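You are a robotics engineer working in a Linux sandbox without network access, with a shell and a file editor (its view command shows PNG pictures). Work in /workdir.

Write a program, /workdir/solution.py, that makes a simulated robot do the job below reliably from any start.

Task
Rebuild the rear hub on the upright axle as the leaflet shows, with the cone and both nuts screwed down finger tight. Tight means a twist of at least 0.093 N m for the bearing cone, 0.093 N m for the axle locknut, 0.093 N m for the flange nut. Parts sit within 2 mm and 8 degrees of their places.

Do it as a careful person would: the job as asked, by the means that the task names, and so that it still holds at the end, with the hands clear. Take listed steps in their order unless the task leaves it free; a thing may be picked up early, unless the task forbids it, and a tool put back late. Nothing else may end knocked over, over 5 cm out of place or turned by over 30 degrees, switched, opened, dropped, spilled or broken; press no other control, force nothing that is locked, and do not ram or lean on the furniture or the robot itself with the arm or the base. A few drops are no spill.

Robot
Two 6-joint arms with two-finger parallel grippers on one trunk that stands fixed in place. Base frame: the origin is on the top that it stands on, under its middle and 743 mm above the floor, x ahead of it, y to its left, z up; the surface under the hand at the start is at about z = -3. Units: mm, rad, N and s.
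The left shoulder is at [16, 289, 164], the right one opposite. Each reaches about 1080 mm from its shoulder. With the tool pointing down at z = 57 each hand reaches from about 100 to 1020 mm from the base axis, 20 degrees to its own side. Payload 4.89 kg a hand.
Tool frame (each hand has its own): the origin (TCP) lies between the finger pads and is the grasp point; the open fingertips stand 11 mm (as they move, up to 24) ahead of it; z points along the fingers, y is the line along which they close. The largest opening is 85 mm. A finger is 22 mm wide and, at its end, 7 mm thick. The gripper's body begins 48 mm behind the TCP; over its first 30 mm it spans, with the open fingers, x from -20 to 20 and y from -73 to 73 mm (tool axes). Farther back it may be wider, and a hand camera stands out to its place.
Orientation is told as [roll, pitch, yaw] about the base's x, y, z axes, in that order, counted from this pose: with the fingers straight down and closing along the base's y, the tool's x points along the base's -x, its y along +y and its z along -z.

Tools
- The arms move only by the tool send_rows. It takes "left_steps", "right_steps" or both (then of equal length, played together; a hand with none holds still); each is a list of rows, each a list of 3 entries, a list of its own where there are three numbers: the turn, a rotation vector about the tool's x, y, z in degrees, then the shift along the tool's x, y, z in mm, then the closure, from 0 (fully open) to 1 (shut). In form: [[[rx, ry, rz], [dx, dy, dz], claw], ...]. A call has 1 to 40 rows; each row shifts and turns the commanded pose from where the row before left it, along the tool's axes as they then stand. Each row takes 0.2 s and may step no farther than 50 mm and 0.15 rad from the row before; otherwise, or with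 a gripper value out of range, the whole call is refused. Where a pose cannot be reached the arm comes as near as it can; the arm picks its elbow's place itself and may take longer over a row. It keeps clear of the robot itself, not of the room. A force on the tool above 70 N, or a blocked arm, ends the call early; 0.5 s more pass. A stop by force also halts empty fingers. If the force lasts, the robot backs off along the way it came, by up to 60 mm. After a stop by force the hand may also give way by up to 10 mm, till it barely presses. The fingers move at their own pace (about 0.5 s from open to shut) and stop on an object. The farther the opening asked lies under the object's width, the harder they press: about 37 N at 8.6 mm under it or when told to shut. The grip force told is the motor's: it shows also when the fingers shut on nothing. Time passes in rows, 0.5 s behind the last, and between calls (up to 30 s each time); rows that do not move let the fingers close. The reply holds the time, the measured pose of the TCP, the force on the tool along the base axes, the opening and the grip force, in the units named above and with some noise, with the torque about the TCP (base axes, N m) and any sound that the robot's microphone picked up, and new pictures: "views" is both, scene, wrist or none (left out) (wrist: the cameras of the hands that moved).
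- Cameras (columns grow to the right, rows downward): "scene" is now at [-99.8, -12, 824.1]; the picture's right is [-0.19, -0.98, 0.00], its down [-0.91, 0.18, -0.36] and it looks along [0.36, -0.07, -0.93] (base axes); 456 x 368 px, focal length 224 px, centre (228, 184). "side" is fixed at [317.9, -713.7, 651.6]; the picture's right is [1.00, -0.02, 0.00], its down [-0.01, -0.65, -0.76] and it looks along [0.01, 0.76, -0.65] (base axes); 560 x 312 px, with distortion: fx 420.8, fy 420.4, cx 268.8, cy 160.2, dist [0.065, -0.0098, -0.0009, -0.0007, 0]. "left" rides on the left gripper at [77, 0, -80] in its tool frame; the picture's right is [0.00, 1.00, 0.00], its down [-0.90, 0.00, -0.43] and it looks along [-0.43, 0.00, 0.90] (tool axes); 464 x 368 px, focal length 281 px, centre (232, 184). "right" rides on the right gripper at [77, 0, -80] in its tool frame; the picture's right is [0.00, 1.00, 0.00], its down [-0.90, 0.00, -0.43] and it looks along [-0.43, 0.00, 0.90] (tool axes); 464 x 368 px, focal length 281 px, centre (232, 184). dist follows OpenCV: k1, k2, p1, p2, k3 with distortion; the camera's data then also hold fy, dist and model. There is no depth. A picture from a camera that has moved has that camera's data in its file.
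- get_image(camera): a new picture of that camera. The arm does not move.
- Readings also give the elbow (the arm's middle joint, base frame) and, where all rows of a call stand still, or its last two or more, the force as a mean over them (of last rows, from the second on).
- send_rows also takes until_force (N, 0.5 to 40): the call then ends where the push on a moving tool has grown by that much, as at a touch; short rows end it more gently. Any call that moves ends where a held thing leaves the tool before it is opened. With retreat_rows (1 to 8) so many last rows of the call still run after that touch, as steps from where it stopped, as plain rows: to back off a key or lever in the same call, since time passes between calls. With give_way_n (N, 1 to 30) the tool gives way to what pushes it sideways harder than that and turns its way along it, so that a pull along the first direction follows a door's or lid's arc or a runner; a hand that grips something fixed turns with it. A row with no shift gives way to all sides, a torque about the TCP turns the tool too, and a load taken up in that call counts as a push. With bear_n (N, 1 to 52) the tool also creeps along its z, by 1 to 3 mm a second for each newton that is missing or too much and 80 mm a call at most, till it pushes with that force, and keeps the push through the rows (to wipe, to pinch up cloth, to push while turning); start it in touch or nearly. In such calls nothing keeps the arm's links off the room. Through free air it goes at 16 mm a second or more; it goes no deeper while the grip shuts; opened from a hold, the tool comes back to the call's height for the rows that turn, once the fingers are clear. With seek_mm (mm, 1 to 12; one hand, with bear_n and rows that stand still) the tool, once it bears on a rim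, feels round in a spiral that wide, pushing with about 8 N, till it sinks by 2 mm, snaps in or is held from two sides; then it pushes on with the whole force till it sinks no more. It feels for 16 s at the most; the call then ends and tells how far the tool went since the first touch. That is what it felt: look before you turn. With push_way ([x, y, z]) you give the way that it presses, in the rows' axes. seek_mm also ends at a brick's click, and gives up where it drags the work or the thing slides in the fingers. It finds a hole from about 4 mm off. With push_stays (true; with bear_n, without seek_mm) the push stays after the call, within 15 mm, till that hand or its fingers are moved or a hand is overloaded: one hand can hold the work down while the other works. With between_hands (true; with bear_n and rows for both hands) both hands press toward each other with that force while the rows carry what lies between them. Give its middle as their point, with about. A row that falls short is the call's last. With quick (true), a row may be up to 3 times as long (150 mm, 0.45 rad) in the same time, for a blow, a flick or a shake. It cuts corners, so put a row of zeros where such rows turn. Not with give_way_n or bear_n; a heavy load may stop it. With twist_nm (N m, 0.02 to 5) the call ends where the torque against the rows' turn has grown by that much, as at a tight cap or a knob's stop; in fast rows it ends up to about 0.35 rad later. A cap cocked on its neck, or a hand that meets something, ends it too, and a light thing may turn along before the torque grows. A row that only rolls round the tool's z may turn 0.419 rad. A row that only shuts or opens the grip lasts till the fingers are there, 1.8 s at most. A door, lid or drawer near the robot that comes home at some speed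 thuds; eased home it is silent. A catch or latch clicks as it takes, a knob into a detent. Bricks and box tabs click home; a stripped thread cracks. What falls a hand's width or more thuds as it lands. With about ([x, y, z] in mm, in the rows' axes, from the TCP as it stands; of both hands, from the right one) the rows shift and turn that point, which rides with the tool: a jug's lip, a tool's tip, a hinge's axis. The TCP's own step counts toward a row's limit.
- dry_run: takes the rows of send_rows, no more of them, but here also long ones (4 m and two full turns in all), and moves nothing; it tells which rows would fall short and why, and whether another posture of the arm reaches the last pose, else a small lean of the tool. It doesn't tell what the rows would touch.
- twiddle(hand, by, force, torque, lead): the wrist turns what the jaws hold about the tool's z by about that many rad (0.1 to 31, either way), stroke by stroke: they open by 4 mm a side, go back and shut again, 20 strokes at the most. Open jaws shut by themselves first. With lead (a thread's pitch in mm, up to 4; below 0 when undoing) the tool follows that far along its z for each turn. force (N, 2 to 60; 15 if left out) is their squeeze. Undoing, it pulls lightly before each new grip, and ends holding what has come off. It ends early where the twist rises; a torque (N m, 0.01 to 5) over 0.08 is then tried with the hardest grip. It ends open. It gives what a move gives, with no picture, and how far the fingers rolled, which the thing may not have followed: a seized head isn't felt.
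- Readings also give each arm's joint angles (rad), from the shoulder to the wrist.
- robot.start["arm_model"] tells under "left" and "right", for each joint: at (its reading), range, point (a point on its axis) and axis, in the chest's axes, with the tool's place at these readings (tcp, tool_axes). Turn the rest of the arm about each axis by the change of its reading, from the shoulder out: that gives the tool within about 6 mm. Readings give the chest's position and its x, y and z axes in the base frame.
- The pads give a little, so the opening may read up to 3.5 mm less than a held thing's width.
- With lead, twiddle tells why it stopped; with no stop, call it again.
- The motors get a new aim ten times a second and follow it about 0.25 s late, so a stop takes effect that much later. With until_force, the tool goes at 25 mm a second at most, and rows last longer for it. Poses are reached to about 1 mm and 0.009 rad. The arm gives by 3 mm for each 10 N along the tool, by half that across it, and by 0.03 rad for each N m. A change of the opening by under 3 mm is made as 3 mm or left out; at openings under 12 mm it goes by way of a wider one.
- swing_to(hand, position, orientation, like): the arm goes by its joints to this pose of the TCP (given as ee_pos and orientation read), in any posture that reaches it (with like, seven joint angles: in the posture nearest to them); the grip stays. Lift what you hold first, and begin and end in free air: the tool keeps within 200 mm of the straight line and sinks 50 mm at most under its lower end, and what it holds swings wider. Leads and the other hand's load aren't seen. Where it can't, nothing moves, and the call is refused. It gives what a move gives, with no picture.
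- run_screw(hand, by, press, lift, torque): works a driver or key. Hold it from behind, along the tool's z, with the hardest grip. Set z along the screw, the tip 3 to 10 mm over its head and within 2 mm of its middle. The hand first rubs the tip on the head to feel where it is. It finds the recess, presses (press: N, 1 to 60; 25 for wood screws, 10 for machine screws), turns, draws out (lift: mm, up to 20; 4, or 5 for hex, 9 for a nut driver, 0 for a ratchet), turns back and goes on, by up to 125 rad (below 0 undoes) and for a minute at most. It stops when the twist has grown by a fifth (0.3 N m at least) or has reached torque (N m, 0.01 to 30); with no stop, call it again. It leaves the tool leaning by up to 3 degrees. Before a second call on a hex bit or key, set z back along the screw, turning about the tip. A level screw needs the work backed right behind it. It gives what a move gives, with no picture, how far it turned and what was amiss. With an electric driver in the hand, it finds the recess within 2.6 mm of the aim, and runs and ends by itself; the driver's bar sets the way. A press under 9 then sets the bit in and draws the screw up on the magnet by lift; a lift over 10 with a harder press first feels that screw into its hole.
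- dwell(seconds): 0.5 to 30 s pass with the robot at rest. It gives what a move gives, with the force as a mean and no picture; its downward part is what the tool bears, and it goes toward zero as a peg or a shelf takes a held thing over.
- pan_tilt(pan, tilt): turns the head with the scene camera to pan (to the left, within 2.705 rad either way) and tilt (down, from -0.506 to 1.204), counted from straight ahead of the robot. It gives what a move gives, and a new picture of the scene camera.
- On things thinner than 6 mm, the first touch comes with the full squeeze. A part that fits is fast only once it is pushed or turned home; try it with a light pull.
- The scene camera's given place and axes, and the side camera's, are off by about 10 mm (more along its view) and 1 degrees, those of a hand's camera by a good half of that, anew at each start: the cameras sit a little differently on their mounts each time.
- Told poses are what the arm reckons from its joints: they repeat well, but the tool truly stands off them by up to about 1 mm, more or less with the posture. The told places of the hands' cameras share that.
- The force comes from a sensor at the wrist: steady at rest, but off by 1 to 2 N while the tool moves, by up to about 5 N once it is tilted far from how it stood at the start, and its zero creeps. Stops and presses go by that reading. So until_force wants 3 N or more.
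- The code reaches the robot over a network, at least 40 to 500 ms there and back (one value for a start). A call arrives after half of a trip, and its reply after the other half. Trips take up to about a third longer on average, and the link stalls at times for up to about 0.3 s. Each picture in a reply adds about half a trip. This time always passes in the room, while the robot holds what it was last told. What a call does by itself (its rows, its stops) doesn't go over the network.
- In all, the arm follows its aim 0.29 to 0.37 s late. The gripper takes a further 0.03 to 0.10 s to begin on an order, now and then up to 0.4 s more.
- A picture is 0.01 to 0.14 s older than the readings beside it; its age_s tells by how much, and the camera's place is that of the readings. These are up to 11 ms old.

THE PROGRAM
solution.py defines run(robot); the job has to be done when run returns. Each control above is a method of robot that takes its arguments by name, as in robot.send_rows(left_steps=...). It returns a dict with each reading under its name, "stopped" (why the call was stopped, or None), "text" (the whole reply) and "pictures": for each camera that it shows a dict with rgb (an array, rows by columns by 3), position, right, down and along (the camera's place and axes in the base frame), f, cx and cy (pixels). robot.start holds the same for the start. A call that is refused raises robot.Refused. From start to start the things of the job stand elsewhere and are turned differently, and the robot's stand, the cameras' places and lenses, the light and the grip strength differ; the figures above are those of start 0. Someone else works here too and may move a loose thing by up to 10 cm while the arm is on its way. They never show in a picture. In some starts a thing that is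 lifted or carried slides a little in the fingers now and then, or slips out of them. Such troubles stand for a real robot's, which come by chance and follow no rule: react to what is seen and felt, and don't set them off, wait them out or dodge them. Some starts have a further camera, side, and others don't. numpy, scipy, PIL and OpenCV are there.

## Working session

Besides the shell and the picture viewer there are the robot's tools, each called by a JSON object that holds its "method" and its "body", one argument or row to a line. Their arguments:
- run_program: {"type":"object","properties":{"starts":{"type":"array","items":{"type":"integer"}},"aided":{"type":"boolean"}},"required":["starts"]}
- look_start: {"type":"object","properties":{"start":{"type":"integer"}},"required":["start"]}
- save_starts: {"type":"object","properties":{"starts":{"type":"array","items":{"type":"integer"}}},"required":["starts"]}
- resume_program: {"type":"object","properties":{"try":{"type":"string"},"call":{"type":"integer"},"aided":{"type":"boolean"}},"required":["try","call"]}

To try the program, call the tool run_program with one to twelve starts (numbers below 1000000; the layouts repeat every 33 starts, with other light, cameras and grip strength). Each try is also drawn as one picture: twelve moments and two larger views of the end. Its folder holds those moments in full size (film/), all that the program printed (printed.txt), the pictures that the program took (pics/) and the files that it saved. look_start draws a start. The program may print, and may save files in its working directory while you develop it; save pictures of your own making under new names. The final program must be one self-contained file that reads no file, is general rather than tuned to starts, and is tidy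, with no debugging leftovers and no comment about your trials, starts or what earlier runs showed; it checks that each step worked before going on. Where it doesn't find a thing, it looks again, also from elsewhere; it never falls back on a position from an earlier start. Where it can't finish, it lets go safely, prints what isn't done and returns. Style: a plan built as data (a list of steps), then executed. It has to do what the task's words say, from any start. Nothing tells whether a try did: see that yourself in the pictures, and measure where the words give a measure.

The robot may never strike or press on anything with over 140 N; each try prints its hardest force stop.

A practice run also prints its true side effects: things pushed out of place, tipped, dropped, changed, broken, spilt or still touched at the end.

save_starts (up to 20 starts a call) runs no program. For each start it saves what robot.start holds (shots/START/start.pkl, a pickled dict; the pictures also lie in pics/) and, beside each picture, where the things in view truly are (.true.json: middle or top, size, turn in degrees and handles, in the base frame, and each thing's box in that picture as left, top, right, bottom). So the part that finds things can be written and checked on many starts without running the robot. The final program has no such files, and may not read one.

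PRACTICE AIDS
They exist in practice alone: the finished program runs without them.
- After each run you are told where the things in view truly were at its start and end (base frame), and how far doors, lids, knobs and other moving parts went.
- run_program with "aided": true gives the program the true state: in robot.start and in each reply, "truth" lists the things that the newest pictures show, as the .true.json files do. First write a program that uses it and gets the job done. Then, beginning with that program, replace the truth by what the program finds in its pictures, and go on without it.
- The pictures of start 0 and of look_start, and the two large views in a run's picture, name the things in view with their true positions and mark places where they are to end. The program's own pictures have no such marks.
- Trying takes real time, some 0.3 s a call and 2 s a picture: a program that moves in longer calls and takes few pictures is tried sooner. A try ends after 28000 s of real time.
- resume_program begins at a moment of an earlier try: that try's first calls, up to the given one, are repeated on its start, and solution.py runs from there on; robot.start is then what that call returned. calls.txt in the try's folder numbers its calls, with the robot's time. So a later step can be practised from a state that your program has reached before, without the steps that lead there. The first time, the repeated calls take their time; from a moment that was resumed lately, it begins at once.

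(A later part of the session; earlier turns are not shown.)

```bash
cd /workdir && ls && ls src dev && wc -l src/*.py && cat dev/build.sh
```

```text
__pycache__
dev
pics
runs
shots
solution.py
src
start0
tab.py
dev:
ba.py
base.py
blob.py
build.sh
cp.sh
d.sh
drop.py
e1.py
e10.py
e2.py
e3.py
e4.py
e5.py
e6.py
e7.py
e8.py
e9.py
full.py
l.sh
lib.py
mont.py
moved.py
prof.py
s.sh
src_old
sub.py
t1.py
t2.py
t3.py
t4.py
t5.py
t6.py
t7.py
t8.py
t9.py
tab2.py
thin.py
tr.sh
upto.py
v1.py
v2.py
v3.py
v4.py
v5.py
v6.py
vis0.py

src:
a_head.py
b_shapes.py
c_vision.py
d_hand.py
e_plan.py
f_bench.py
g_job.py
y_log.py
   94 src/a_head.py
  133 src/b_shapes.py
  300 src/c_vision.py
  183 src/d_hand.py
   58 src/e_plan.py
   77 src/f_bench.py
  533 src/g_job.py
   75 src/y_log.py
 1453 total
#!/bin/bash
cd /workdir; cat src/[a-x]_*.py src/y_log.py "$@" > solution.py; python3 -m py_compile solution.py
```

```bash
cd /workdir && cat src/g_job.py
```

```text
# ---------------------------------------------------------------- the job

OTHER = {"left": "right", "right": "left"}
ATTEMPTS = 10
TIGHT, FIRM = 0.1, 0.17  # N m: the least twist that counts as tight, and the twist aimed for
LOOKOUTS = [(190, 0, 290, 0), (220, 130, 290, 75), (330, 80, 300, 135), (400, 230, 330, 20), (400, 0, 330, 0),
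            (400, -230, 330, -20), (220, -130, 290, -75), (330, -80, 300, -110)]  # x, y, z and yaw of the right hand


class OutOfReach(Trouble):
    """The working hand has no room or no reach for something."""


class Job:
    def __init__(self, robot):
        self.robot, self.bench = robot, Bench()
        self.hands = {name: Hand(robot, name) for name in OTHER}
        self.hand, self.first_scan = self.hands["left"], {}
        self.chosen, self.unlucky = None, []  # the last pose chosen, and those that led to a mishap in this step
        self.fumbles = []  # where the part of this step lay at each try to take it

    # ------------------------------------------------------------ getting about

    def use(self, name):
        """Makes this the working hand and puts the other one out of its way."""
        self.hands[OTHER[name]].park()
        self.hand, self.bench.idle_arm = self.hands[name], OTHER[name]
        self.hand.unpark()

    def hands_for(self, step, place, shunned):
        """The hands' names, first the one that works best at this place: an arm is cramped near its own base."""
        def cost(name):
            away = np.linalg.norm(flat(place - self.hands[name].base))
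            return max(0, 340 - away, away - 780) + 10 * (name == step.board) + 1000 * (name == shunned)

        return sorted(OTHER, key=cost)

    def route(self, goal):
        """Straight to `goal` if that is near and clear, else up, across and down."""
        hand, bench = self.hand, self.bench
        start = hand.aim
        if np.linalg.norm(flat(goal.pos - start.pos)) < 2 and np.allclose(goal.rot, start.rot, atol=0.03):
            return [goal]
        if np.linalg.norm(goal.pos - start.pos) < 120 and not hand.held:
            if all(self.crowding(pose, opening) < 1.5 for pose in hand.path([goal]) for opening in (OPEN, hand.asked)):
                return [goal]
        near_leaflet = max(bench.leaflet.into(hand.bulk(pose, OPEN)[0][:7])[:, 0].max() for pose in (start, goal)) > 60
        level = bench.table + (LEAFLET[2] if near_leaflet else AXLE_HEIGHT) + max(map(hand.depth, (start, goal))) + 12
        return [hand.lifted(level), Pose(at_height(goal.pos, max(goal.pos[2], level)), goal.rot), goal]

    def crowding(self, pose, opening, but=None):
        """How much the hand lacks of ample room at this pose; infinite if it would hit something."""
        hand = self.hand
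        if abs(hand.yaw(pose) - hand.pan(pose)) > 160 or pose.tilt < 120:
            return np.inf
        middles, radii = hand.bulk(pose, opening)
        room = self.bench.room(np.vstack([middles, hand.fingers(pose, opening)]), but)
        bulk, fingers = room[:len(radii)] - radii, room[len(radii):]
        if self.at_axle(pose):
            fingers[:] = np.inf
        if fingers.min() < -1.2 or bulk.min() < 0:
            return np.inf
        return (np.maximum(1 - fingers / 6, 0) ** 2).sum() / 3.5 + (np.maximum(1 - bulk / 30, 0) ** 2).sum()

    def at_axle(self, pose):
        return np.linalg.norm(flat(pose.out(20 * UP) - self.bench.plate.pos)) < 20

    def choose(self, options, opening, but=None):
        """Of the (cost, pose) options, the cheapest and roomiest that the working hand can get to."""
        hand = self.hand
        costs = [cost + self.crowding(pose, opening, but) + abs(hand.yaw(pose)) / 1000
                 + 4 * sum(pose.near(other, 40, 35) for other in self.unlucky) for cost, pose in options]
        refused = []
        for index in np.argsort(costs):
            pose = options[index][1]
            if np.isinf(costs[index]) or len(refused) > 60 or any(pose.near(other, 70, 8) for other in refused):
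                continue
            if hand.reaches(*self.route(pose)):
                log('chose', hand.yaw(pose), 180 - pose.tilt, options[index][0], costs[index], min(costs))
                self.chosen = pose
                return pose
            refused.append(pose)
        log('none', np.sort(costs)[:10])
        raise OutOfReach(f"the {hand.name} hand cannot get there")

    # ------------------------------------------------------------ looking

    def survey(self):
        """Learns where everything stands; each hand looks at the board across from it."""
        bench = self.bench
        for name in OTHER:
            self.use(name)
            self.measure_board()
            self.measure_stand()
        bench.pegs = [(bench.home(step).pos + 2 * UP, step.shape.radius - 3) for step in PLAN if step.home[2]]
        bench.places = {step: bench.home(step) for step in PLAN if not step.loose}
        self.first_scan = self.scan()
        for step in PLAN:
            if step.loose:
                bench.places[step] = best_of(bench.sightings(step, list(self.first_scan.values()))).pose
                log('sighted', step.name, bench.places[step].out(step.shape.centre), bench.places[step].tilt)

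    def overviews(self):
        hand = self.hand
        hand.asked = OPEN
        for place in ((230, -150, 330), (210, -220, 340), (290, -100, 380), (200, 0, 380)):
            yield hand.look(hand.lifted(330), hand.overhead(*place))

    def measure_board(self):
        """Calibrates the hand's camera over a board, which also tells where the board and the table's top are."""
        hand, bench = self.hand, self.bench
        for overview in self.overviews():
            board = find_slab(overview, BOARD, bench.table, paleness)
            if board is None:
                continue
            views = [hand.look(Pose(at_height(board.pos, 240), facing(yaw))) for yaw in (-60, 60, 0)]
            mount, fit = calibrate([overview, *views], board)
            table = fit.pose.pos[2] - BOARD.height
            log('mount', mount, fit.pose.pos, fit.pose.yaw, fit.match)
            if fit.match > 0.6 and abs(table - bench.table) < 15:
                hand.mount, bench.boards[OTHER[hand.name]], bench.table = mount, fit.pose, table
                return
        raise Trouble(f"the {OTHER[hand.name]} board was not found")

    def measure_stand(self):
        """Finds the axle's stand, the leaflet behind it and the axle's tip."""
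        hand, bench, end = self.hand, self.bench, self.bench.bare_axle()
        for overview in self.overviews():
            plate = find_slab(overview, PLATE, bench.table, blueness)
            if plate is None:
                continue
            bench.plate = refine([overview], PLATE, plate, [9, 9, 0, 0, 0, 5], reaches=(6, 3, 2, 2)).pose
            bench.leaflet = bench.leaflet or find_leaflet(overview, at_height(bench.plate.pos, bench.table)).pose
            tip = at_height(bench.plate.pos, bench.table + AXLE_HEIGHT)
            views = [hand.look(Pose(tip + 38 * UP, facing(yaw))) for yaw in (-50, 50, 0)]
            fit = slide(views, end, Pose(tip - end.height * UP), grid(6, 0.4))
            fit = refine(views, end, fit.pose, [2, 2, 2, 0.3, 0.3, 0])
            log('axle', fit.pose.out(end.height * UP), fit.pose.out(end.height * UP) - tip, fit.match)
            if fit.match > 0.4:
                hand.tip = fit.pose.out(end.height * UP)
                return
        raise Trouble("the axle was not found")

    def check_axle(self, views):
        """Follows the stand if it has been shifted; tells whether it has."""
        hand, end, tip = self.hand, self.bench.bare_axle(), self.hand.tip
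        fit = slide(views, end, Pose(tip - end.height * UP), grid(4, 0.4))
        fit = refine(views, end, fit.pose, [2, 2, 0, 0, 0, 0], reaches=(2, 1.5, 1.5))
        log('axlecheck', fit.pose.out(end.height * UP) - tip, fit.match)
        if fit.match > 0.3 and np.linalg.norm(flat(fit.pose.pos - tip)) < 1.2:
            return False
        self.measure_stand()
        self.hands[OTHER[hand.name]].tip += flat(hand.tip - tip)
        return True

    def views_of(self, top, count, earlier=()):
        """Close pictures, from different sides, of what lies under `top`."""
        hand, views = self.hand, list(earlier)
        hand.asked = OPEN
        while len(views) < count:
            sides = [hand.yaw(view.tool) for view in views]
            options = [(lift / 100 + 3 * sum(max(0, 1 - abs(wrap(yaw - side)) / 80) for side in sides),
                        Pose(top + lift * UP, facing(yaw))) for lift in (50, 100, 170) for yaw in range(-180, 180, 20)]
            views.append(hand.look(*self.route(self.choose(options, OPEN))))
        return views

    def inspect(self, step, guess):
        """The pose of the part that is thought to lie at `guess`, or None if it is not there."""
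        bench, shape = self.bench, step.shape
        middle = guess.out(shape.centre)
        top = middle + shape.half_height(guess.rot) * UP
        views = self.views_of(top, 2)
        if not step.loose and np.linalg.norm(guess.pos - bench.home(step).pos) < 5:
            fit = refine(views, shape, slide(views, shape, bench.home(step), grid(6, 0.5)).pose, [2, 2, 0.5, 0, 0, 3])
            log('peg', fit.pose.pos - guess.pos, fit.match)
            if fit.match > 0.45:
                return fit.pose
        views = self.views_of(top, 3, views)
        fit = recognise(views, shape, middle, bench.table)
        pose, middle = fit.pose, fit.pose.out(shape.centre)
        rivals = [refine(views, other.shape, slide(views, other.shape, place, grid(4, 0.5)).pose, [2, 2, 1, 0, 0, 3]).match
                  for other, place in bench.places.items()
                  if other is not step and np.linalg.norm(flat(place.pos - middle)) < other.shape.radius + 3]
        log('recognised', middle, pose.tilt, fit.match, rivals, truth(self, step, middle))
        if fit.match < max([0.35 + 0.08 * pose.axis[2] ** 2, *rivals]) + 0.03 or pose.tilt > shape.steepest:
            return None
        if pose.tilt > 90 and not step.one_way:
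            pose = shape.flipped(pose)
        tilt = min((pose.tilt, 0, 180), key=lambda level: abs(level - pose.tilt) or 5)
        level = Pose(middle, about(UP, heading(pose.axis)) @ about(Y, tilt))
        if shape.flats:
            level = level.spun(heading(pose.rot[:, 0] @ level.rot))
        return refine(views, shape, level @ Pose(-shape.centre), [1, 1, 1, 0, 0, 0], reaches=(2, 1.5)).pose

    def scan(self):
        """Pictures of the whole bench, under the names of the hand and the lookout."""
        hand, views = self.hand, {}
        hand.asked = OPEN
        for x, y, z, yaw in LOOKOUTS:
            pose = Pose(np.array([x, -hand.side * y, z]), facing(-hand.side * yaw))
            with suppress(OutOfReach):
                views[hand.name, x, y] = hand.look(*self.route(self.choose([(0, pose)], OPEN)))
        return views

    def guesses(self, step):
        """Where to look for a part: where it was last seen, then wherever either hand sees its like."""
        bench, tried = self.bench, []
        if step in bench.places:
            yield bench.places[step]
            del bench.places[step]
        for name in ("right", "left"):
            self.use(name)
            views = self.scan()
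            for fit in bench.sightings(step, list(views.values()), [self.first_scan.get(key) for key in views]):
                middle = fit.pose.out(step.shape.centre)
                if all(np.linalg.norm(middle - other) > 5 for other in tried):
                    log('guess', middle, fit.pose.tilt, fit.match, truth(self, step, middle))
                    tried.append(middle)
                    yield fit.pose

    def find(self, step, shunned):
        """Measures the part with the hand that is to take it."""
        for guess in self.guesses(step):
            for name in self.hands_for(step, guess.pos, shunned):
                self.use(name)
                with suppress(OutOfReach):
                    pose = self.inspect(step, guess)
                    if pose is None:
                        break
                    self.bench.places[step] = pose
                    return pose
        raise Trouble("it was not found")

    # ------------------------------------------------------------ taking and laying down

    def grips(self, step, pose, leans, heights, width):
        """Options for holding the part, with the hand leaning so against its axis and the fingertips so high on it."""
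        options = []
        for spin, (rank, lean) in product(range(0, 360, 15), enumerate(leans)):
            rot = pose.rot @ facing(spin, lean)
            askew = abs(wrap(spin - 30, 60)) if step.shape.flats else 0
            cost = 1.5 * rank + (askew / 15) ** 3 + 3 * abs(rot[2, 1]) + 30 * max(0, rot[2, 2] + 0.7)
            offsets = [(0, -8 * np.sign(lean))] if step.lean else [(0, 0), (1.5, -4), (1.5, 4)]
            if abs(rot[2, 1]) < 0.4:
                options += [(cost + 2 * higher + aside,
                             Pose(pose.out(tips * UP) - rot @ (across, 0, finger_length(width)), rot))
                            for higher, tips in enumerate(heights) for aside, across in offsets]
        return options

    def grasp(self, step, pose, options, width):
        """Shuts the fingers on the part; returns the way out."""
        hand, shape = self.hand, step.shape
        grip = self.choose(options, width + 12, step)
        way = unit(UP - grip.rot[2, 1] * grip.rot[:, 1])
        top = pose.out(shape.centre)[2] + shape.half_height(-pose.rot)
        dip = top - hand.fingers(grip, width)[:, 2].min()
        hand.asked, hand.width = width + 12, width
        view = hand.look(*self.route(grip.shifted((dip + 10) * way)))
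        if not self.at_axle(grip):
            fit = refine([view], shape, pose, [1, 1, 0, 0, 0, 0])
            log('still there', fit.pose.pos - pose.pos, fit.match)
            if fit.match < 0.25:
                raise Trouble("it has moved")
        # A part so thin that the fingers barely pass it is taken from the floor that it lies on.
        further = 3.0 if dip < 3 else 0.0
        if hand.feel(-(dip + 6) * way, 5, 3) or hand.feel(-(4 + further) * way, 3.5, 0.8):
            short = (hand.pose.pos - grip.pos) @ way
            log('touched', short, hand.force)
            if short > 2.5:
                raise Trouble("the fingers came down on something")
        hand.jaws(width + 4)
        hand.asked = width - (step.pinch / 2 if further else step.pinch)
        hand.move(rest=2)
        log('grasped', hand.opening, hand.squeeze)
        if not hand.holds():
            raise Trouble("the fingers missed it")
        held = hand.pose.inverse() @ pose
        lean = np.degrees(np.arctan2(held.axis[0], -held.axis[2]))
        hand.held = Pose(held.pos * [1, 0, 1], facing(30, lean).T)
        return way

    def take(self, step, pose, options, width):
        way = self.grasp(step, pose, options, width)
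        self.hand.move(self.hand.aim.shifted(15 * way), step=6)

    def take_for_axle(self, step, pose):
        leans = ([step.lean] if step.lean else [0, -15, 15]) + [-30, -42, -50, -58] * bool(pose.tilt > 30)
        flush = 2.2 if step.lean else 0.4
        heights = [step.tips, flush if step.tips < flush else min(step.tips + 3, step.shape.height - 3)]
        self.take(step, pose, self.grips(step, pose, leans, heights, step.width), step.width)

    def lay_down(self, step, tilt):
        """Lays the held part on a free spot with its axis tilted so."""
        hand, shape = self.hand, step.shape
        rots = [about(UP, yaw) @ about(Y, sign * tilt) @ about(UP, -30) for yaw in range(0, 360, 20) for sign in (1, -1)]
        options = [(np.linalg.norm(spot - hand.aim.pos) / 500 - room / 4,
                    shape.resting(spot + 12 * UP, rot) @ hand.held.inverse())
                   for spot, room in self.bench.free_spots(step) for rot in rots]
        hand.move(*self.route(self.choose(options, 2 * shape.radius + 12, step)))
        hand.feel(-18 * UP, 3.5, 1)
        self.bench.places[step] = hand.pose @ hand.held
        hand.release(2 * shape.radius + 12)
        hand.move(hand.aim.shifted(70 * UP))

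    def move_clear(self, step, pose):
        """Takes a part from an awkward place with an upright hand and lays it where there is room."""
        shape, lying = step.shape, 45 < pose.tilt < 135
        width = step.waist[0] if step.waist and lying else step.width
        middle = pose.out(shape.centre) + (0 if lying else max(shape.height / 2 - 3, 0)) * UP
        options = [(8 * abs(rot[:, 1] @ pose.axis) + abs(across) / 4 - under / 2,
                    Pose(middle - rot @ (across, 0, finger_length(width) - under), rot))
                   for rot in (facing(heading(pose.axis) + yaw) for yaw in range(0, 360, 15))
                   for under, across in product((5, 3, 1), (0, -4, 4)) if abs(rot[:, 1] @ pose.axis) < 0.3]
        self.take(step, pose, options, width)
        self.lay_down(step, pose.tilt)

    def turn_over(self, step, pose):
        """Lays a part that stands on its head on its side."""
        tips, flipped = max(step.shape.height / 2 + 1, step.shape.height - 20, 9), step.shape.flipped(pose)
        width = 2 * step.shape.radius if step.waist else step.width
        self.take(step, pose, self.grips(step, flipped, [48, 40], [tips, tips + 3], width), width)
        self.lay_down(step, 95)

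    def stand_up(self, step, pose):
        width, tips = step.waist
        self.take(step, pose, self.grips(step, pose, [63], [tips], width), width)
        self.lay_down(step, 6)

    def let_go(self, step):
        """Frees the working hand after a mishap, without dropping anything."""
        hand = self.hand
        hand.follow([], rest=2)
        if hand.held and hand.holds() and not (self.at_axle(hand.pose) and hand.foot()[2] < hand.tip[2] - 2):
            hand.withdraw()
            self.lay_down(step, 0 if hand.held.tilt > 115 else 95)
        hand.release(max(hand.opening, hand.width + 10))
        hand.withdraw()

    # ------------------------------------------------------------ at the axle

    def seat(self, step, high=0.0):
        return self.hand.tip + (step.seat + high - AXLE_HEIGHT) * UP

    def thread_on(self, step):
        """Brings the held part over the axle and slips it over the tip."""
        hand = self.hand
        options = [(0, Pose(self.seat(step, step.gap), about(UP, yaw)) @ hand.held.inverse())
                   for yaw in range(0, 360, 15)]
        over = self.choose(options, step.width + 16, step).shifted((AXLE_HEIGHT - step.seat - step.gap + 3) * UP)
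        hand.move(*self.route(over.shifted(17 * UP)), rest=2)
        for _ in range(2):
            for _ in range(4):
                hand.move(over, step=8)
                if np.linalg.norm(flat(hand.foot() - hand.tip)) < 0.45:
                    break
            if not hand.holds():
                raise Trouble("it slipped out of the fingers")
            if hand.feel(-8 * UP, 5, 1):
                log('blocked', hand.foot() - hand.tip)
                hand.seek()
            log('entered', hand.foot() - hand.tip)
            if hand.foot()[2] < hand.tip[2] - 2.5:
                return
            hand.move(hand.lifted(over.pos[2] + 10), step=15)
        raise Trouble("it would not go over the axle")

    def lower(self, step):
        """Slides the held part down the axle till it bears, and lets go of it."""
        hand = self.hand
        seat = at_height(hand.foot(), self.seat(step)[2])

        def high():
            return hand.foot()[2] - seat[2]

        for force in (5, step.press, step.press, step.press):
            stages = [level for level in (step.gap + 25, step.gap + 11) if level < high() - 3]
            if not any(hand.feel(seat + level * UP - hand.foot(), 6, 4) for level in stages):
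                hand.feel(-max(high() + 2 + 0.4 * force, 1) * UP, force, 1)
            log('down', hand.foot() - self.seat(step), hand.force)
            if high() < step.gap + 1.5 or not hand.holds():
                break
            hand.seek()
        hand.release(step.width + 10)

    def feel_on_axle(self, step):
        """How high the part stands over its seat, felt with the fingertips; None if it is not on the axle."""
        hand = self.hand
        top = self.seat(step, step.shape.height + finger_length(step.feeler))
        over = Pose(top + (5 + step.gap) * UP, facing(hand.yaw(hand.aim) if hand.aim.tilt > 178 else 0))
        hand.asked = max(hand.asked, step.width + 8)
        hand.move(*self.route(over), step=25)
        hand.jaws(step.feeler)
        hand.feel(-(9 + step.gap) * UP, 4, 0.8)
        high = hand.pose.pos[2] - top[2]
        log('felt', high, hand.force, hand.opening)
        hand.move(hand.aim.shifted(4 * UP), step=10)
        hand.jaws(step.width + 10)
        return high if high > -min(step.shape.height / 2, 2.5) else None

    def axle_views(self, step):
        """Pictures of the axle from two sides, taken in the same way throughout a step."""
        self.use(OTHER[step.board])
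        hand = self.hand
        hand.move(hand.lifted(hand.tip[2] + hand.depth(hand.aim) + 12))
        hand.asked = OPEN
        return [hand.look(*self.route(Pose(hand.tip + 42 * UP, facing(yaw)) @ Pose(15 * X))) for yaw in (-45, 45)]

    def see_on_axle(self, step, before):
        """How high the part stands over its seat, seen from two sides; None if its seat looks as it did before."""
        shape, seat, views = step.shape, Pose(self.seat(step)), self.axle_views(step)
        face = seat.out(shape.rim(0.75 * shape.radius, 0.85 * shape.height)[0])
        change = [np.abs(new.colours(face) - old.colours(face)).max(1).mean() for new, old in zip(views, before)]
        fit = slide(views, shape, seat, np.arange(-2, 14, 0.5)[:, None] * UP)
        fit = refine(views, shape, fit.pose, [1, 1, 1, 0, 0, 0], reaches=(2, 1.5, 1.5))
        log('seen', fit.pose.pos - seat.pos, fit.match, 'change', np.array(change), views[0].index, before[0].index)
        return (fit.pose.pos - seat.pos)[2] if min(change) > 0.55 and np.mean(change) > 0.9 else None

    def screw(self, step, high):
        """Runs a threaded part down to its seat; returns how high it then stands."""
        hand = self.hand
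        for _ in range(8):
            self.straddle(step, high + 1)
            stopped = "stopped:" in hand.twiddle(float(np.clip(2 * np.pi / PITCH * (high + 1), 6, 16)), torque=FIRM)
            was, high = high, self.feel_on_axle(step)
            if high is None:
                raise Trouble("it came off the axle")
            if high < step.slack and (stopped or was - high < 0.4):
                break
        return high

    def straddle(self, step, high):
        """Sets the open fingers round the part on the axle, with the wrist free to turn far clockwise."""
        hand = self.hand
        place = self.seat(step, high + max(step.tips, 1.5) + finger_length(step.width))
        rot = facing(hand.pan(hand.aim) + 55)
        hand.move(Pose(hand.aim.pos, rot), Pose(place, rot), step=10)

    def tighten(self, step, high):
        """Turns on slowly with the hardest grip and measures the twist; a quick stroke only seems tight."""
        hand = self.hand
        self.straddle(step, high)
        idle, twists = hand.idle_twist(), [0, 0]
        hand.jaws(0)
        while len(twists) < 24 and sorted(twists)[-2] < FIRM:
            if hand.follow([hand.aim.spun(0.5 * row) for row in range(1, 11)]):
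                break
            twists.append(hand.torque[2] - idle)
        log('twists', np.array(twists[2:]), idle, hand.squeeze)
        hand.release(step.width + 10)
        if sorted(twists)[-2] < TIGHT:
            raise Trouble("it did not come tight")

    def fetch(self, step, shunned):
        """Finds the part and takes it so that it can go on the axle the right way up."""
        pose = self.find(step, shunned)
        fumbles = sum(pose.near(other, 20, 181) for other in self.fumbles)
        self.fumbles.append(pose)
        if fumbles % 2 and not pose.near(self.bench.home(step), 5, 181):
            self.move_clear(step, pose)
            pose = self.find(step, None)
        if pose.tilt > 125:
            self.turn_over(step, pose)
            pose = self.find(step, shunned)
        if step.waist and pose.tilt > 45:
            self.stand_up(step, pose)
            pose = self.find(step, None)
        self.take_for_axle(step, pose)

    def settle(self, step, before):
        """Makes sure that the part sits in its place; tells whether it is on the axle at all."""
        high = self.feel_on_axle(step) if step.feeler else self.see_on_axle(step, before)
        if high is None:
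            return False
        hand = self.hand
        self.bench.places.pop(step, None)
        if step.threaded:
            high = self.screw(step, high)
        elif high > step.slack:
            pose = Pose(self.seat(step, high))
            self.grasp(step, pose, self.grips(step, pose, [step.lean], [step.tips], step.width), step.width)
            self.lower(step)
        if high > step.slack:
            raise Trouble(f"it stands {high:.1f} mm over its seat")
        if step.threaded:
            self.tighten(step, high)
        if step.feeler:
            hand.tip = hand.tip + 0.7 * high * UP
        self.bench.fitted[step] = Pose(self.seat(step))
        show(self, step)
        return True

    def carry_out(self, step):
        """Fits one part, and tries again after each mishap."""
        taken, shunned, before, mishap = False, None, None, None
        self.unlucky, self.fumbles = [], []
        for _ in range(ATTEMPTS):
            try:
                if mishap:
                    self.let_go(step)
                if not taken:
                    before = self.axle_views(step)
                    if self.check_axle(before):
                        before = self.axle_views(step)
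                    self.fetch(step, shunned)
                    taken = True
                    self.thread_on(step)
                    self.lower(step)
                if self.settle(step, before):
                    return
                taken, mishap = False, "it did not stay on the axle"
            except (Trouble, self.robot.Refused) as trouble:
                log('TROUBLE', trouble)
                mishap, shunned = str(trouble), self.hand.name if isinstance(trouble, OutOfReach) else None
                self.unlucky.append(self.chosen)
        with suppress(Trouble, self.robot.Refused):
            self.let_go(step)
        raise Trouble(f"{step.name}: {mishap}")


def run(robot):
    job = Job(robot)
    try:
        tag(job, 'survey')
        job.survey()
        for step in PLAN:
            tag(job, step.name)
            job.carry_out(step)
        print("The hub is rebuilt; the cone and both nuts are tight.")
    except (Trouble, robot.Refused) as trouble:
        print(f"Stopped ({trouble}). Not done:", ", ".join(step.name for step in PLAN if step not in job.bench.fitted))
    with suppress(Trouble, robot.Refused):
        job.hand.withdraw()
    dump()
```

```bash
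cd /workdir && cat src/a_head.py src/d_hand.py src/e_plan.py src/f_bench.py src/y_log.py
```

```text
"""Rebuilds a bicycle rear hub on its upright axle, in the order of the leaflet."""
from contextlib import suppress
from dataclasses import dataclass, field
from itertools import product, zip_longest

import cv2
import numpy as np
from scipy import ndimage
from scipy.optimize import least_squares
from scipy.spatial.transform import Rotation

# ---------------------------------------------------------------- geometry

X, Y, UP = np.eye(3)
TOOL_DOWN = np.diag([-1.0, 1.0, -1.0])


def unit(v):
    return v / np.maximum(np.linalg.norm(v, axis=-1, keepdims=True), 1e-9)


def turn(rotvec):
    return cv2.Rodrigues(np.array(rotvec, float))[0]


def rotvec_of(rot):
    return Rotation.from_matrix(rot).as_rotvec()


def about(axis, degrees):
    return turn(axis * np.radians(degrees))


def heading(v):
    return np.degrees(np.arctan2(v[1], v[0]))


def wrap(degrees, period=360.0):
    return (degrees + period / 2) % period - period / 2


def flat(v):
    return v * [1.0, 1.0, 0.0]


def at_height(p, z):
    return np.array([p[0], p[1], z], float)


def facing(yaw, lean=0.0):
    """Tool axes with the fingers down; a positive lean lifts the camera's side."""
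    return about(UP, yaw) @ about(Y, lean) @ TOOL_DOWN


@dataclass
class Pose:
    pos: np.ndarray
    rot: np.ndarray = field(default_factory=lambda: np.eye(3))

    def __matmul__(self, other):
        return Pose(self.out(other.pos), self.rot @ other.rot)

    def out(self, points):
        return np.asarray(points) @ self.rot.T + self.pos

    def into(self, points):
        return (points - self.pos) @ self.rot

    def inverse(self):
        return Pose(-self.pos @ self.rot, self.rot.T)

    def shifted(self, by):
        return Pose(self.pos + by, self.rot)

    def spun(self, degrees):
        return Pose(self.pos, self.rot @ about(UP, degrees))

    def near(self, other, distance, degrees):
        return (np.linalg.norm(self.pos - other.pos) < distance
                and np.linalg.norm(rotvec_of(self.rot.T @ other.rot)) < np.radians(degrees))

    @property
    def axis(self):
        return self.rot[:, 2]

    @property
    def yaw(self):
        return heading(self.rot[:, 0])

    @property
    def tilt(self):
        return np.degrees(np.arccos(np.clip(self.rot[2, 2], -1, 1)))


# ---------------------------------------------------------------- hands


SHORT = "fell short"
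PITCH = 1.0


class Trouble(Exception):
    """A step did not go as it should."""


class Hand:
    WRIST, WRIST_LINKS, ARM_OFFSET, UPPER_ARM, FOREARM = 242.0, (100.0, 127.0), 134.0, 425.0, 392.0

    def __init__(self, robot, name):
        self.robot, self.name = robot, name
        self.base = np.add(robot.start["chest position"], robot.start["arm_model"][name]["point"][0])
        self.side = np.sign(self.base[1])
        self.mount = np.zeros(6)
        self.tip = None  # the axle's tip as this hand has measured it
        self.held, self.width = None, 0.0  # the pose of what it holds, in the tool's frame, and its width
        self.parked = False
        self.read(robot.start)
        self.aim, self.asked = self.pose, min(self.opening, OPEN)

    def read(self, reply):
        def told(key):
            return np.array(reply[f"{self.name}_{key}"], float)

        self.reply = reply
        self.pose = Pose(told("ee_pos"), Rotation.from_euler("xyz", told("orientation")).as_matrix() @ TOOL_DOWN)
        self.force, self.torque = told("wrist_force"), told("wrist_torque")
        self.opening, self.squeeze = float(told("opening")), float(told("finger_force"))
        return reply

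    def pan(self, pose):
        """The heading of the arm when the tool is at this pose."""
        wrist = flat(pose.out(-self.WRIST * UP) - self.base)
        return heading(wrist) + self.side * np.degrees(np.arcsin(min(1, self.ARM_OFFSET / np.linalg.norm(wrist))))

    def yaw(self, pose):
        """The tool's yaw, counted the way round that the wrist can turn."""
        return self.pan(pose) + wrap(heading(pose.rot[:, 1]) - 90 - self.pan(pose))

    def fingers(self, pose, opening):
        return pose.out([(x, side * (opening / 2 + y), finger_length(opening) - z) for x in (-11, 0, 11)
                         for side in (1, -1) for y, z in ((0, 0), (7.5, 0), (4, 6), (4, 12), (0, 18), (17, 18))])

    def links(self, pose):
        """The corners of the arm's middle line, from the wrist to the elbow."""
        wrist, across = pose.out(-self.WRIST * UP), about(UP, self.pan(pose)) @ Y
        joint = wrist - self.WRIST_LINKS[0] * unit(np.cross(pose.axis, across))
        end = joint + self.side * self.WRIST_LINKS[1] * across
        span = np.linalg.norm(end - self.base)
        rise = np.arccos(min(1, (span ** 2 + self.UPPER_ARM ** 2 - self.FOREARM ** 2) / (2 * span * self.UPPER_ARM)))
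        return [wrist, joint, end, self.base + self.UPPER_ARM * turn(-rise * across) @ unit(end - self.base)]

    def bulk(self, pose, opening):
        """Middles and radii of balls that fill the gripper, its camera, and with some margin the wrist and forearm."""
        gripper = np.array([(0, side * y, z, 20) for side in (1, -1) for y, z in (
            (opening / 2 + 12, finger_length(opening) - 55), (50, -65))]
            + [(82, 0, -90, 28), (-42, 0, -92, 12)] + [(0, 0, -z, 42) for z in (110, 150, 195)])
        links = self.links(pose)
        arm = np.vstack([np.linspace(a, b, count, endpoint=False) for a, b, count in zip(links, links[1:], (3, 4, 12))])
        return np.vstack([pose.out(gripper[:, :3]), arm]), np.r_[gripper[:, 3], np.full(len(arm), 62)]

    def rows(self, path):
        closure = float(np.clip(1 - self.asked / OPEN, 0, 1))
        steps = [a.inverse() @ b for a, b in zip([self.aim] + path, path)]
        return {self.name + "_steps": [
            [np.degrees(rotvec_of(step.rot)).round(5).tolist(), step.pos.round(4).tolist(), closure] for step in steps]}

    def follow(self, path, rest=0, **options):
        """Runs through the poses of `path`; returns why the call was stopped, or None."""
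        path = list(path) + [path[-1] if path else self.aim] * rest
        for first in range(0, len(path), 40):
            part = path[first:first + 40]
            stopped = self.read(self.robot.send_rows(**self.rows(part), **options))["stopped"]
            self.aim, lag = part[-1], part[-1].inverse() @ self.pose
            if stopped or np.linalg.norm(lag.pos) > 6 or np.linalg.norm(rotvec_of(lag.rot)) > 0.04:
                self.aim = self.pose
                return stopped or SHORT
        return None

    def path(self, goals, step=45.0):
        """Straight lines from goal to goal, each of which starts and ends gently."""
        path = []
        for start, goal in zip([self.aim, *goals], goals):
            shift, yaw = goal.pos - start.pos, self.yaw(goal) - self.yaw(start)
            lean = rotvec_of(about(UP, -yaw) @ goal.rot @ start.rot.T)
            swing = np.linalg.norm(lean + np.radians(yaw) * UP)
            count = int(np.ceil(np.pi / 2 * max(np.linalg.norm(shift) / step, swing / 0.145, 0.1)))
            path += [Pose(start.pos + s * shift, about(UP, s * yaw) @ turn(s * lean) @ start.rot)
                     for s in (1 - np.cos(np.pi * np.arange(1, count + 1) / count)) / 2]
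        return path

    def reaches(self, *goals):
        path = self.path(goals)
        sparse = path[::-(len(path) // 20 + 1)][::-1]
        return "fall short" not in self.robot.dry_run(**self.rows(sparse))["text"]

    def move(self, *goals, step=45.0, rest=1, **options):
        stopped = self.follow(self.path(goals, step), rest, **options)
        if stopped == SHORT and goals and self.pose.near(goals[-1], 25, 180):
            stopped = self.follow(self.path(goals[-1:], step / 3), rest, **options)
        if stopped:
            raise Trouble(f"the {self.name} hand did not get to its place: {stopped}")
        if goals:
            # In free air the reading tells where the commanded pose really lies.
            off = self.aim.inverse() @ self.pose
            self.aim = self.aim @ Pose(off.pos / 2, turn(rotvec_of(off.rot) / 2))

    def feel(self, shift, force=4.0, step=2.0):
        """Moves in a straight line until something is touched; tells whether it was."""
        count = max(1, int(np.ceil(np.linalg.norm(shift) / step)))
        return self.follow([self.aim.shifted(shift * i / count) for i in range(1, count + 1)], until_force=force)

    def jaws(self, opening):
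        self.asked = opening
        self.follow([], rest=2)

    def seek(self):
        """Feels round for the hole under the held part."""
        self.follow([], rest=2, bear_n=8, seek_mm=3, push_way=(-UP @ self.aim.rot).tolist())
        self.aim = self.pose

    def idle_twist(self):
        readings = []
        for _ in range(4):
            self.follow([], rest=1)
            readings.append(self.torque[2])
        return np.mean(readings)

    def holds(self):
        return -3 < self.opening - self.width < 6 and self.opening > self.asked + 0.7

    def foot(self):
        return self.pose.out(self.held.pos)

    def release(self, opening):
        self.held = None
        self.jaws(min(opening, OPEN))

    def look(self, *goals, **options):
        self.move(*goals, rest=2, views="wrist", **options)
        return View(self.reply["pictures"][self.name], self.pose.pos, self.opening, self.mount)

    def depth(self, pose):
        """How far the hand and its load reach below the TCP."""
        middles, radii = self.bulk(pose, self.asked)
        load = [np.linalg.norm(self.held.pos) + 10] if self.held else []
        return max([27, pose.pos[2] - (middles[:, 2] - radii).min(), *load])

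    def twiddle(self, by, **options):
        text = self.read(self.robot.twiddle(hand=self.name, by=by, lead=float(np.sign(by)) * PITCH, **options))["text"]
        self.aim, self.asked = self.pose, self.opening
        return text

    def lifted(self, z):
        return Pose(at_height(self.aim.pos, max(self.aim.pos[2], z)), self.aim.rot)

    def overhead(self, x, y, z):
        return Pose(np.array([x, self.side * y, z], float), facing(0))

    def withdraw(self):
        """Up and over the middle of the bench, by a detour if the arm would meet the robot on the direct way."""
        up, middle = self.lifted(LEAFLET[2] + self.depth(self.aim) + 12), self.overhead(330, 150, 400)
        ways = [[up, middle]] + [[up, up.shifted(100 * aside), middle] for aside in (X, X + Y, X - Y)]
        self.move(*next((way for way in ways if self.reaches(*way)), ways[0]))

    def park(self):
        """High up, with the shoulder turned away from the bench."""
        if not self.parked:
            self.withdraw()
            self.move(self.overhead(285, 245, 660), self.overhead(100, 185, 690))
        self.parked = True

    def unpark(self):
        if self.parked:
            self.move(self.overhead(285, 245, 660), self.overhead(330, 150, 400))
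        self.parked = False


# ---------------------------------------------------------------- the plan


@dataclass(frozen=True, eq=False)
class Step:
    """One part of the leaflet: where it is kept, how it is held and where it ends."""

    name: str
    shape: Solid
    board: str
    home: tuple  # its place on that board
    seat: float  # the height of its foot over the table once it is on the axle
    width: float  # where the fingers take it
    tips: float  # where the fingertips cross its axis, over its foot
    lean: float = 0.0  # a leaning hand passes beside the axle, down to a low seat
    gap: float = 0.0  # how far over its seat the fingers may have to let go
    pinch: float = 8.0  # how far under its width the jaws are told to shut
    press: float = 6.0
    feeler: float = 0.0  # the opening at which the fingertips can feel its top on the axle; else it is looked at
    slack: float = 1.6  # how high it may stand when the step is done; later parts press some of them home
    waist: tuple = ()  # width and height of the place to take it by if it has fallen over and is too heavy for its end
    threaded: bool = False
    one_way: bool = False
    loose: bool = False


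PLAN = [
    Step("lower dust seal", SHAPES["seal"], "left", (-50, -68, 8), seat=42, width=29, tips=-3.2,
         lean=-36, press=20, slack=7),
    Step("lower ball cage", SHAPES["cage"], "left", (-50, -2, 8), seat=51.5, width=25.5, tips=-1.7,
         lean=-36, gap=3, slack=7),
    Step("hub shell", SHAPES["shell"], "left", (45, 60, 0), seat=47.5, width=18.4, tips=72.7,
         lean=-30, press=25, slack=3, waist=(32, 27), one_way=True, loose=True),
    Step("wide shim", SHAPES["shim"], "left", (-50, 70, 8), seat=117.5, width=37, tips=-3.3,
         lean=-30, gap=7, slack=4),
    Step("freehub body", SHAPES["freehub"], "left", (45, -40, 8), seat=119.3, width=35, tips=18,
         press=15, feeler=24, one_way=True, loose=True),
    Step("upper ball cage", SHAPES["cage"], "right", (60, 68, 8), seat=146, width=25.5, tips=0.5,
         gap=9, slack=4),
    Step("bearing cone", SHAPES["cone"], "right", (60, 0, 8), seat=149.4, width=17, tips=7.5,
         gap=7, feeler=12.5, threaded=True, one_way=True, loose=True),
    Step("upper dust seal", SHAPES["seal"], "right", (60, -68, 8), seat=155.3, width=29, tips=0.5,
         press=20, feeler=22),
    Step("axle spacer", SHAPES["spacer"], "right", (0, 68, 8), seat=166.5, width=15.5, tips=-3,
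         gap=3, feeler=12.5),
    Step("first thin washer", SHAPES["washer"], "right", (0, 0, 8), seat=174.5, width=17, tips=-4,
         gap=4, pinch=4, feeler=12.5),
    Step("second thin washer", SHAPES["washer"], "right", (0, -68, 8), seat=176.3, width=17, tips=-4,
         gap=4, pinch=4, feeler=12.5),
    Step("axle locknut", SHAPES["locknut"], "right", (-60, 68, 8), seat=178.1, width=17, tips=-3,
         gap=8, feeler=12.5, threaded=True),
    Step("serrated washer", SHAPES["serrated"], "right", (-60, 0, 8), seat=184.1, width=23, tips=-4,
         pinch=4, feeler=12.5),
    Step("flange nut", SHAPES["flange"], "right", (-60, -68, 8), seat=186.5, width=15, tips=4,
         gap=8, feeler=12.5, threaded=True, one_way=True),
]


# ---------------------------------------------------------------- the bench


def from_column(beside, above):
    """The distance from a thing that stands on the table, given how far a point is beside and above it."""
    return np.hypot(np.maximum(beside, 0), np.maximum(above, 0)) + np.minimum(np.maximum(beside, above), 0)


# Top and radius of the robot's own parts that stand on the table: the mast and the arms' bases.
ROBOT_POSTS = [((15, 0, 15), 60), ((15, 0, 190), 42), ((-50, 0, 900), 40), ((60, 420, 235), 70), ((60, -420, 235), 70)]
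PARKED_SHOULDER = {"left": ((-40, 325, 600), 70), "right": ((-40, -325, 600), 70)}


class Bench:
    """What is known of where things stand."""

    def __init__(self):
        self.table, self.plate, self.leaflet, self.idle_arm = -5.0, None, None, None
        self.boards, self.places, self.fitted, self.pegs = {}, {}, {}, []

    def slabs(self):
        return [(BOARD, pose) for pose in self.boards.values()] + [(PLATE, self.plate)]

    def home(self, step):
        return self.boards[step.board] @ Pose(np.array(step.home, float))

    def bare_axle(self):
        """The part of the axle's end that can be seen."""
        return axle_end(min([60] + [AXLE_HEIGHT - step.seat - step.shape.height for step in self.fitted]))

    def sightings(self, step, views, earlier=()):
        """The likeliest poses of the part in these pictures, lying free or on top of something."""
        shape, (depth, half, height) = step.shape, LEAFLET
        for view in views:
            view.ignore(self.leaflet.out([(up * depth, side * half, up * height) for up in (0, 1) for side in (1, -1)]))
            for other, pose in self.fitted.items():
                view.ignore(pose.out(other.shape.rims[0]))
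        parts = [(pose.out(other.shape.height * UP), other.shape.radius)
                 for other, pose in self.places.items() if other is not step]
        bare = [peg for peg in self.pegs if all(np.linalg.norm(flat(peg[0] - top)) > 5 for top, _ in parts)]
        known = [(self.plate.pos, 24), *parts, *bare, *ROBOT_POSTS]
        free = [(at_height(place, self.table), plainness + bonus)
                for old, bonus in [((), 0)] + [(earlier, 0.3)] * any(earlier)
                for place, plainness in blots(views, old, shape, self.table + 5 + shape.height / 2, known)]
        return ranked(sightings(views, shape, free, (0, 4.5, 9, 17))[:8]
                      + sightings(views, shape, [(top, 0) for top, _ in parts + bare], (-2, 1))[:2])

    def posts(self, but):
        """Top and radius of everything that counts as an upright cylinder."""
        yield at_height(self.plate.pos, self.table + AXLE_HEIGHT), 5
        yield at_height(self.plate.pos, self.table + 34), 30
        yield from [*self.pegs, *ROBOT_POSTS, PARKED_SHOULDER[self.idle_arm]]
        for step, pose in {**self.places, **self.fitted}.items():
            if step is not but:
                shape = step.shape
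                yield (pose.out(shape.centre) + shape.half_height(-pose.rot) * UP,
                       np.hypot(shape.radius, shape.height / 2 * np.sin(np.radians(pose.tilt))))

    def room(self, points, but=None):
        """How far each point is from the nearest obstacle."""
        tops, radii = (np.array(column)[:, None] for column in zip(*self.posts(but)))
        gaps = [points[:, 2] - self.table,
                *from_column(np.linalg.norm(flat(points - tops), axis=2) - radii, (points - tops)[..., 2])]
        for slab, pose in self.slabs():
            local = pose.into(points)
            gaps.append(from_column((np.abs(local[:, :2]) - slab.half).max(1), local[:, 2]))
        (x, y, z), (depth, half, height) = self.leaflet.into(points).T, LEAFLET
        gaps.append(np.max([(z * depth - x * height) / np.hypot(depth, height), np.abs(y) - half, z - height], 0))
        return np.min(gaps, 0)

    def free_spots(self, but):
        """The flat places with the most room around them, and that room."""
        spots = np.vstack([grid(150, 30) + [290, 0, self.table], [self.home(s).pos for s in PLAN if not s.home[2]]])
        room = self.room(spots + 60 * UP, but)
        return [(spots[index], room[index]) for index in np.argsort(-room)[:16]]



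import pickle
np.set_printoptions(precision=2, suppress=True, linewidth=200)
LOG = []
_look = Hand.look
def _logged_look(self, *goals, **k):
    v = _look(self, *goals, **k)
    LOG.append(dict(hand=self.name, pic=self.reply["pictures"][self.name], p=self.pose.pos, opening=self.opening, mount=self.mount.copy(), truth=self.reply.get("truth"), tag=TAG[0], t=self.reply["clock"]))
    v.index = len(LOG) - 1
    return v
Hand.look = _logged_look
TAG = [""]
OUT = open("log.txt", "w")
def log(*a):
    print(*[round(float(x), 2) if isinstance(x, (float, np.floating)) else x for x in a], file=OUT, flush=True)
_read = Hand.read
CALLS = [-2]
def _logged_read(self, reply):
    r = _read(self, reply)
    CALLS[0] += 1
    extra = [l for l in reply["text"].split("\n") if not l.startswith(("clock", "left_", "right_", "chest", "head", "left joints", "right joints", "pictures"))]
    log("   #", CALLS[0], self.name[0], reply["clock"], self.pose.pos, "F", self.force, "Tz", self.torque[2], "o", self.opening, self.squeeze, *extra)
    return r
Hand.read = _logged_read
_reaches = Hand.reaches
def _logged_reaches(self, *g):
    r = _reaches(self, *g)
    CALLS[0] += 1
    log("   #", CALLS[0], "dry", r, g[-1].pos, self.yaw(g[-1]))
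    return r
Hand.reaches = _logged_reaches
def dump():
    pickle.dump(LOG, open("shots.pkl", "wb"))

def show(job,step):
    h=job.hand
    if not h.reply.get('truth'): return
    h.look(h.lifted(h.tip[2] + 42))
    for t in h.reply.get('truth') or []:
        if np.linalg.norm(np.array(t['centre'][:2])-h.tip[:2])<30 and abs(t['centre'][2]-h.tip[2]+201-step.seat-step.shape.height/2)<15 and t['name']==NAMES[step]: log('   T',t['name'],np.array(t['centre'])-h.tip+201*UP,t['tilt'],t['yaw'],np.array(t['foot_top_z'])-h.tip[2]+201)

NAMES={s:next(n for n in ('dust seal','ball cage','thin washer',s.name) if n in s.name) for s in PLAN}
def truth(job,step,near):
    T=[t for t in job.hand.reply.get('truth') or [] if t['name']==NAMES[step]]
    if not T: return ''
    t=min(T,key=lambda t:np.linalg.norm(t['centre']-near))
    return f"TRUE off {(t['centre']-near).round(1)} tilt {t['tilt']}"
def inhand(job,step,view):
    p=view.tool@job.hand.held
    log('inhand',view.index,truth(job,step,p.out(step.shape.centre)),round(p.tilt))

def checkpoint(job,name):
    b=job.bench
    d=dict(call=CALLS[0],hand=job.hand.name,hands={n:(h.mount,h.tip,h.asked,h.aim.pos,h.aim.rot) for n,h in job.hands.items()},table=b.table,
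       poses={k:(v.pos,v.rot) for k,v in dict(plate=b.plate,leaflet=b.leaflet,**b.boards).items()},
       places={PLAN.index(s):(v.pos,v.rot) for s,v in b.places.items()},fitted={PLAN.index(s):(v.pos,v.rot) for s,v in b.fitted.items()})
    pickle.dump(d,open(f'cp_{name}.pkl','wb')); log('CHECKPOINT',name,CALLS[0])


def restore(job,blob):
    import base64
    d=pickle.loads(base64.b64decode(blob)); b=job.bench
    CALLS[0]=d['call']; job.hand=job.hands[d['hand']]
    for n,(m,t,a,p,r) in d['hands'].items():
        h=job.hands[n]; h.mount,h.tip,h.asked,h.aim=m,t,a,Pose(p,r)
    job.hands[OTHER[d['hand']]].parked=True
    b.table=d['table']; P={k:Pose(*v) for k,v in d['poses'].items()}
    b.plate,b.leaflet=P.pop('plate'),P.pop('leaflet'); b.boards=P
    b.pegs=[(b.home(step).pos + 2 * UP, step.shape.radius - 3) for step in PLAN if step.home[2]]
    b.places={PLAN[i]:Pose(*v) for i,v in d['places'].items()}; b.fitted={PLAN[i]:Pose(*v) for i,v in d['fitted'].items()}


def tag(job,name):
    TAG[0]=name; log('=====',name)
    if name!='survey': checkpoint(job,len(job.bench.fitted))
```

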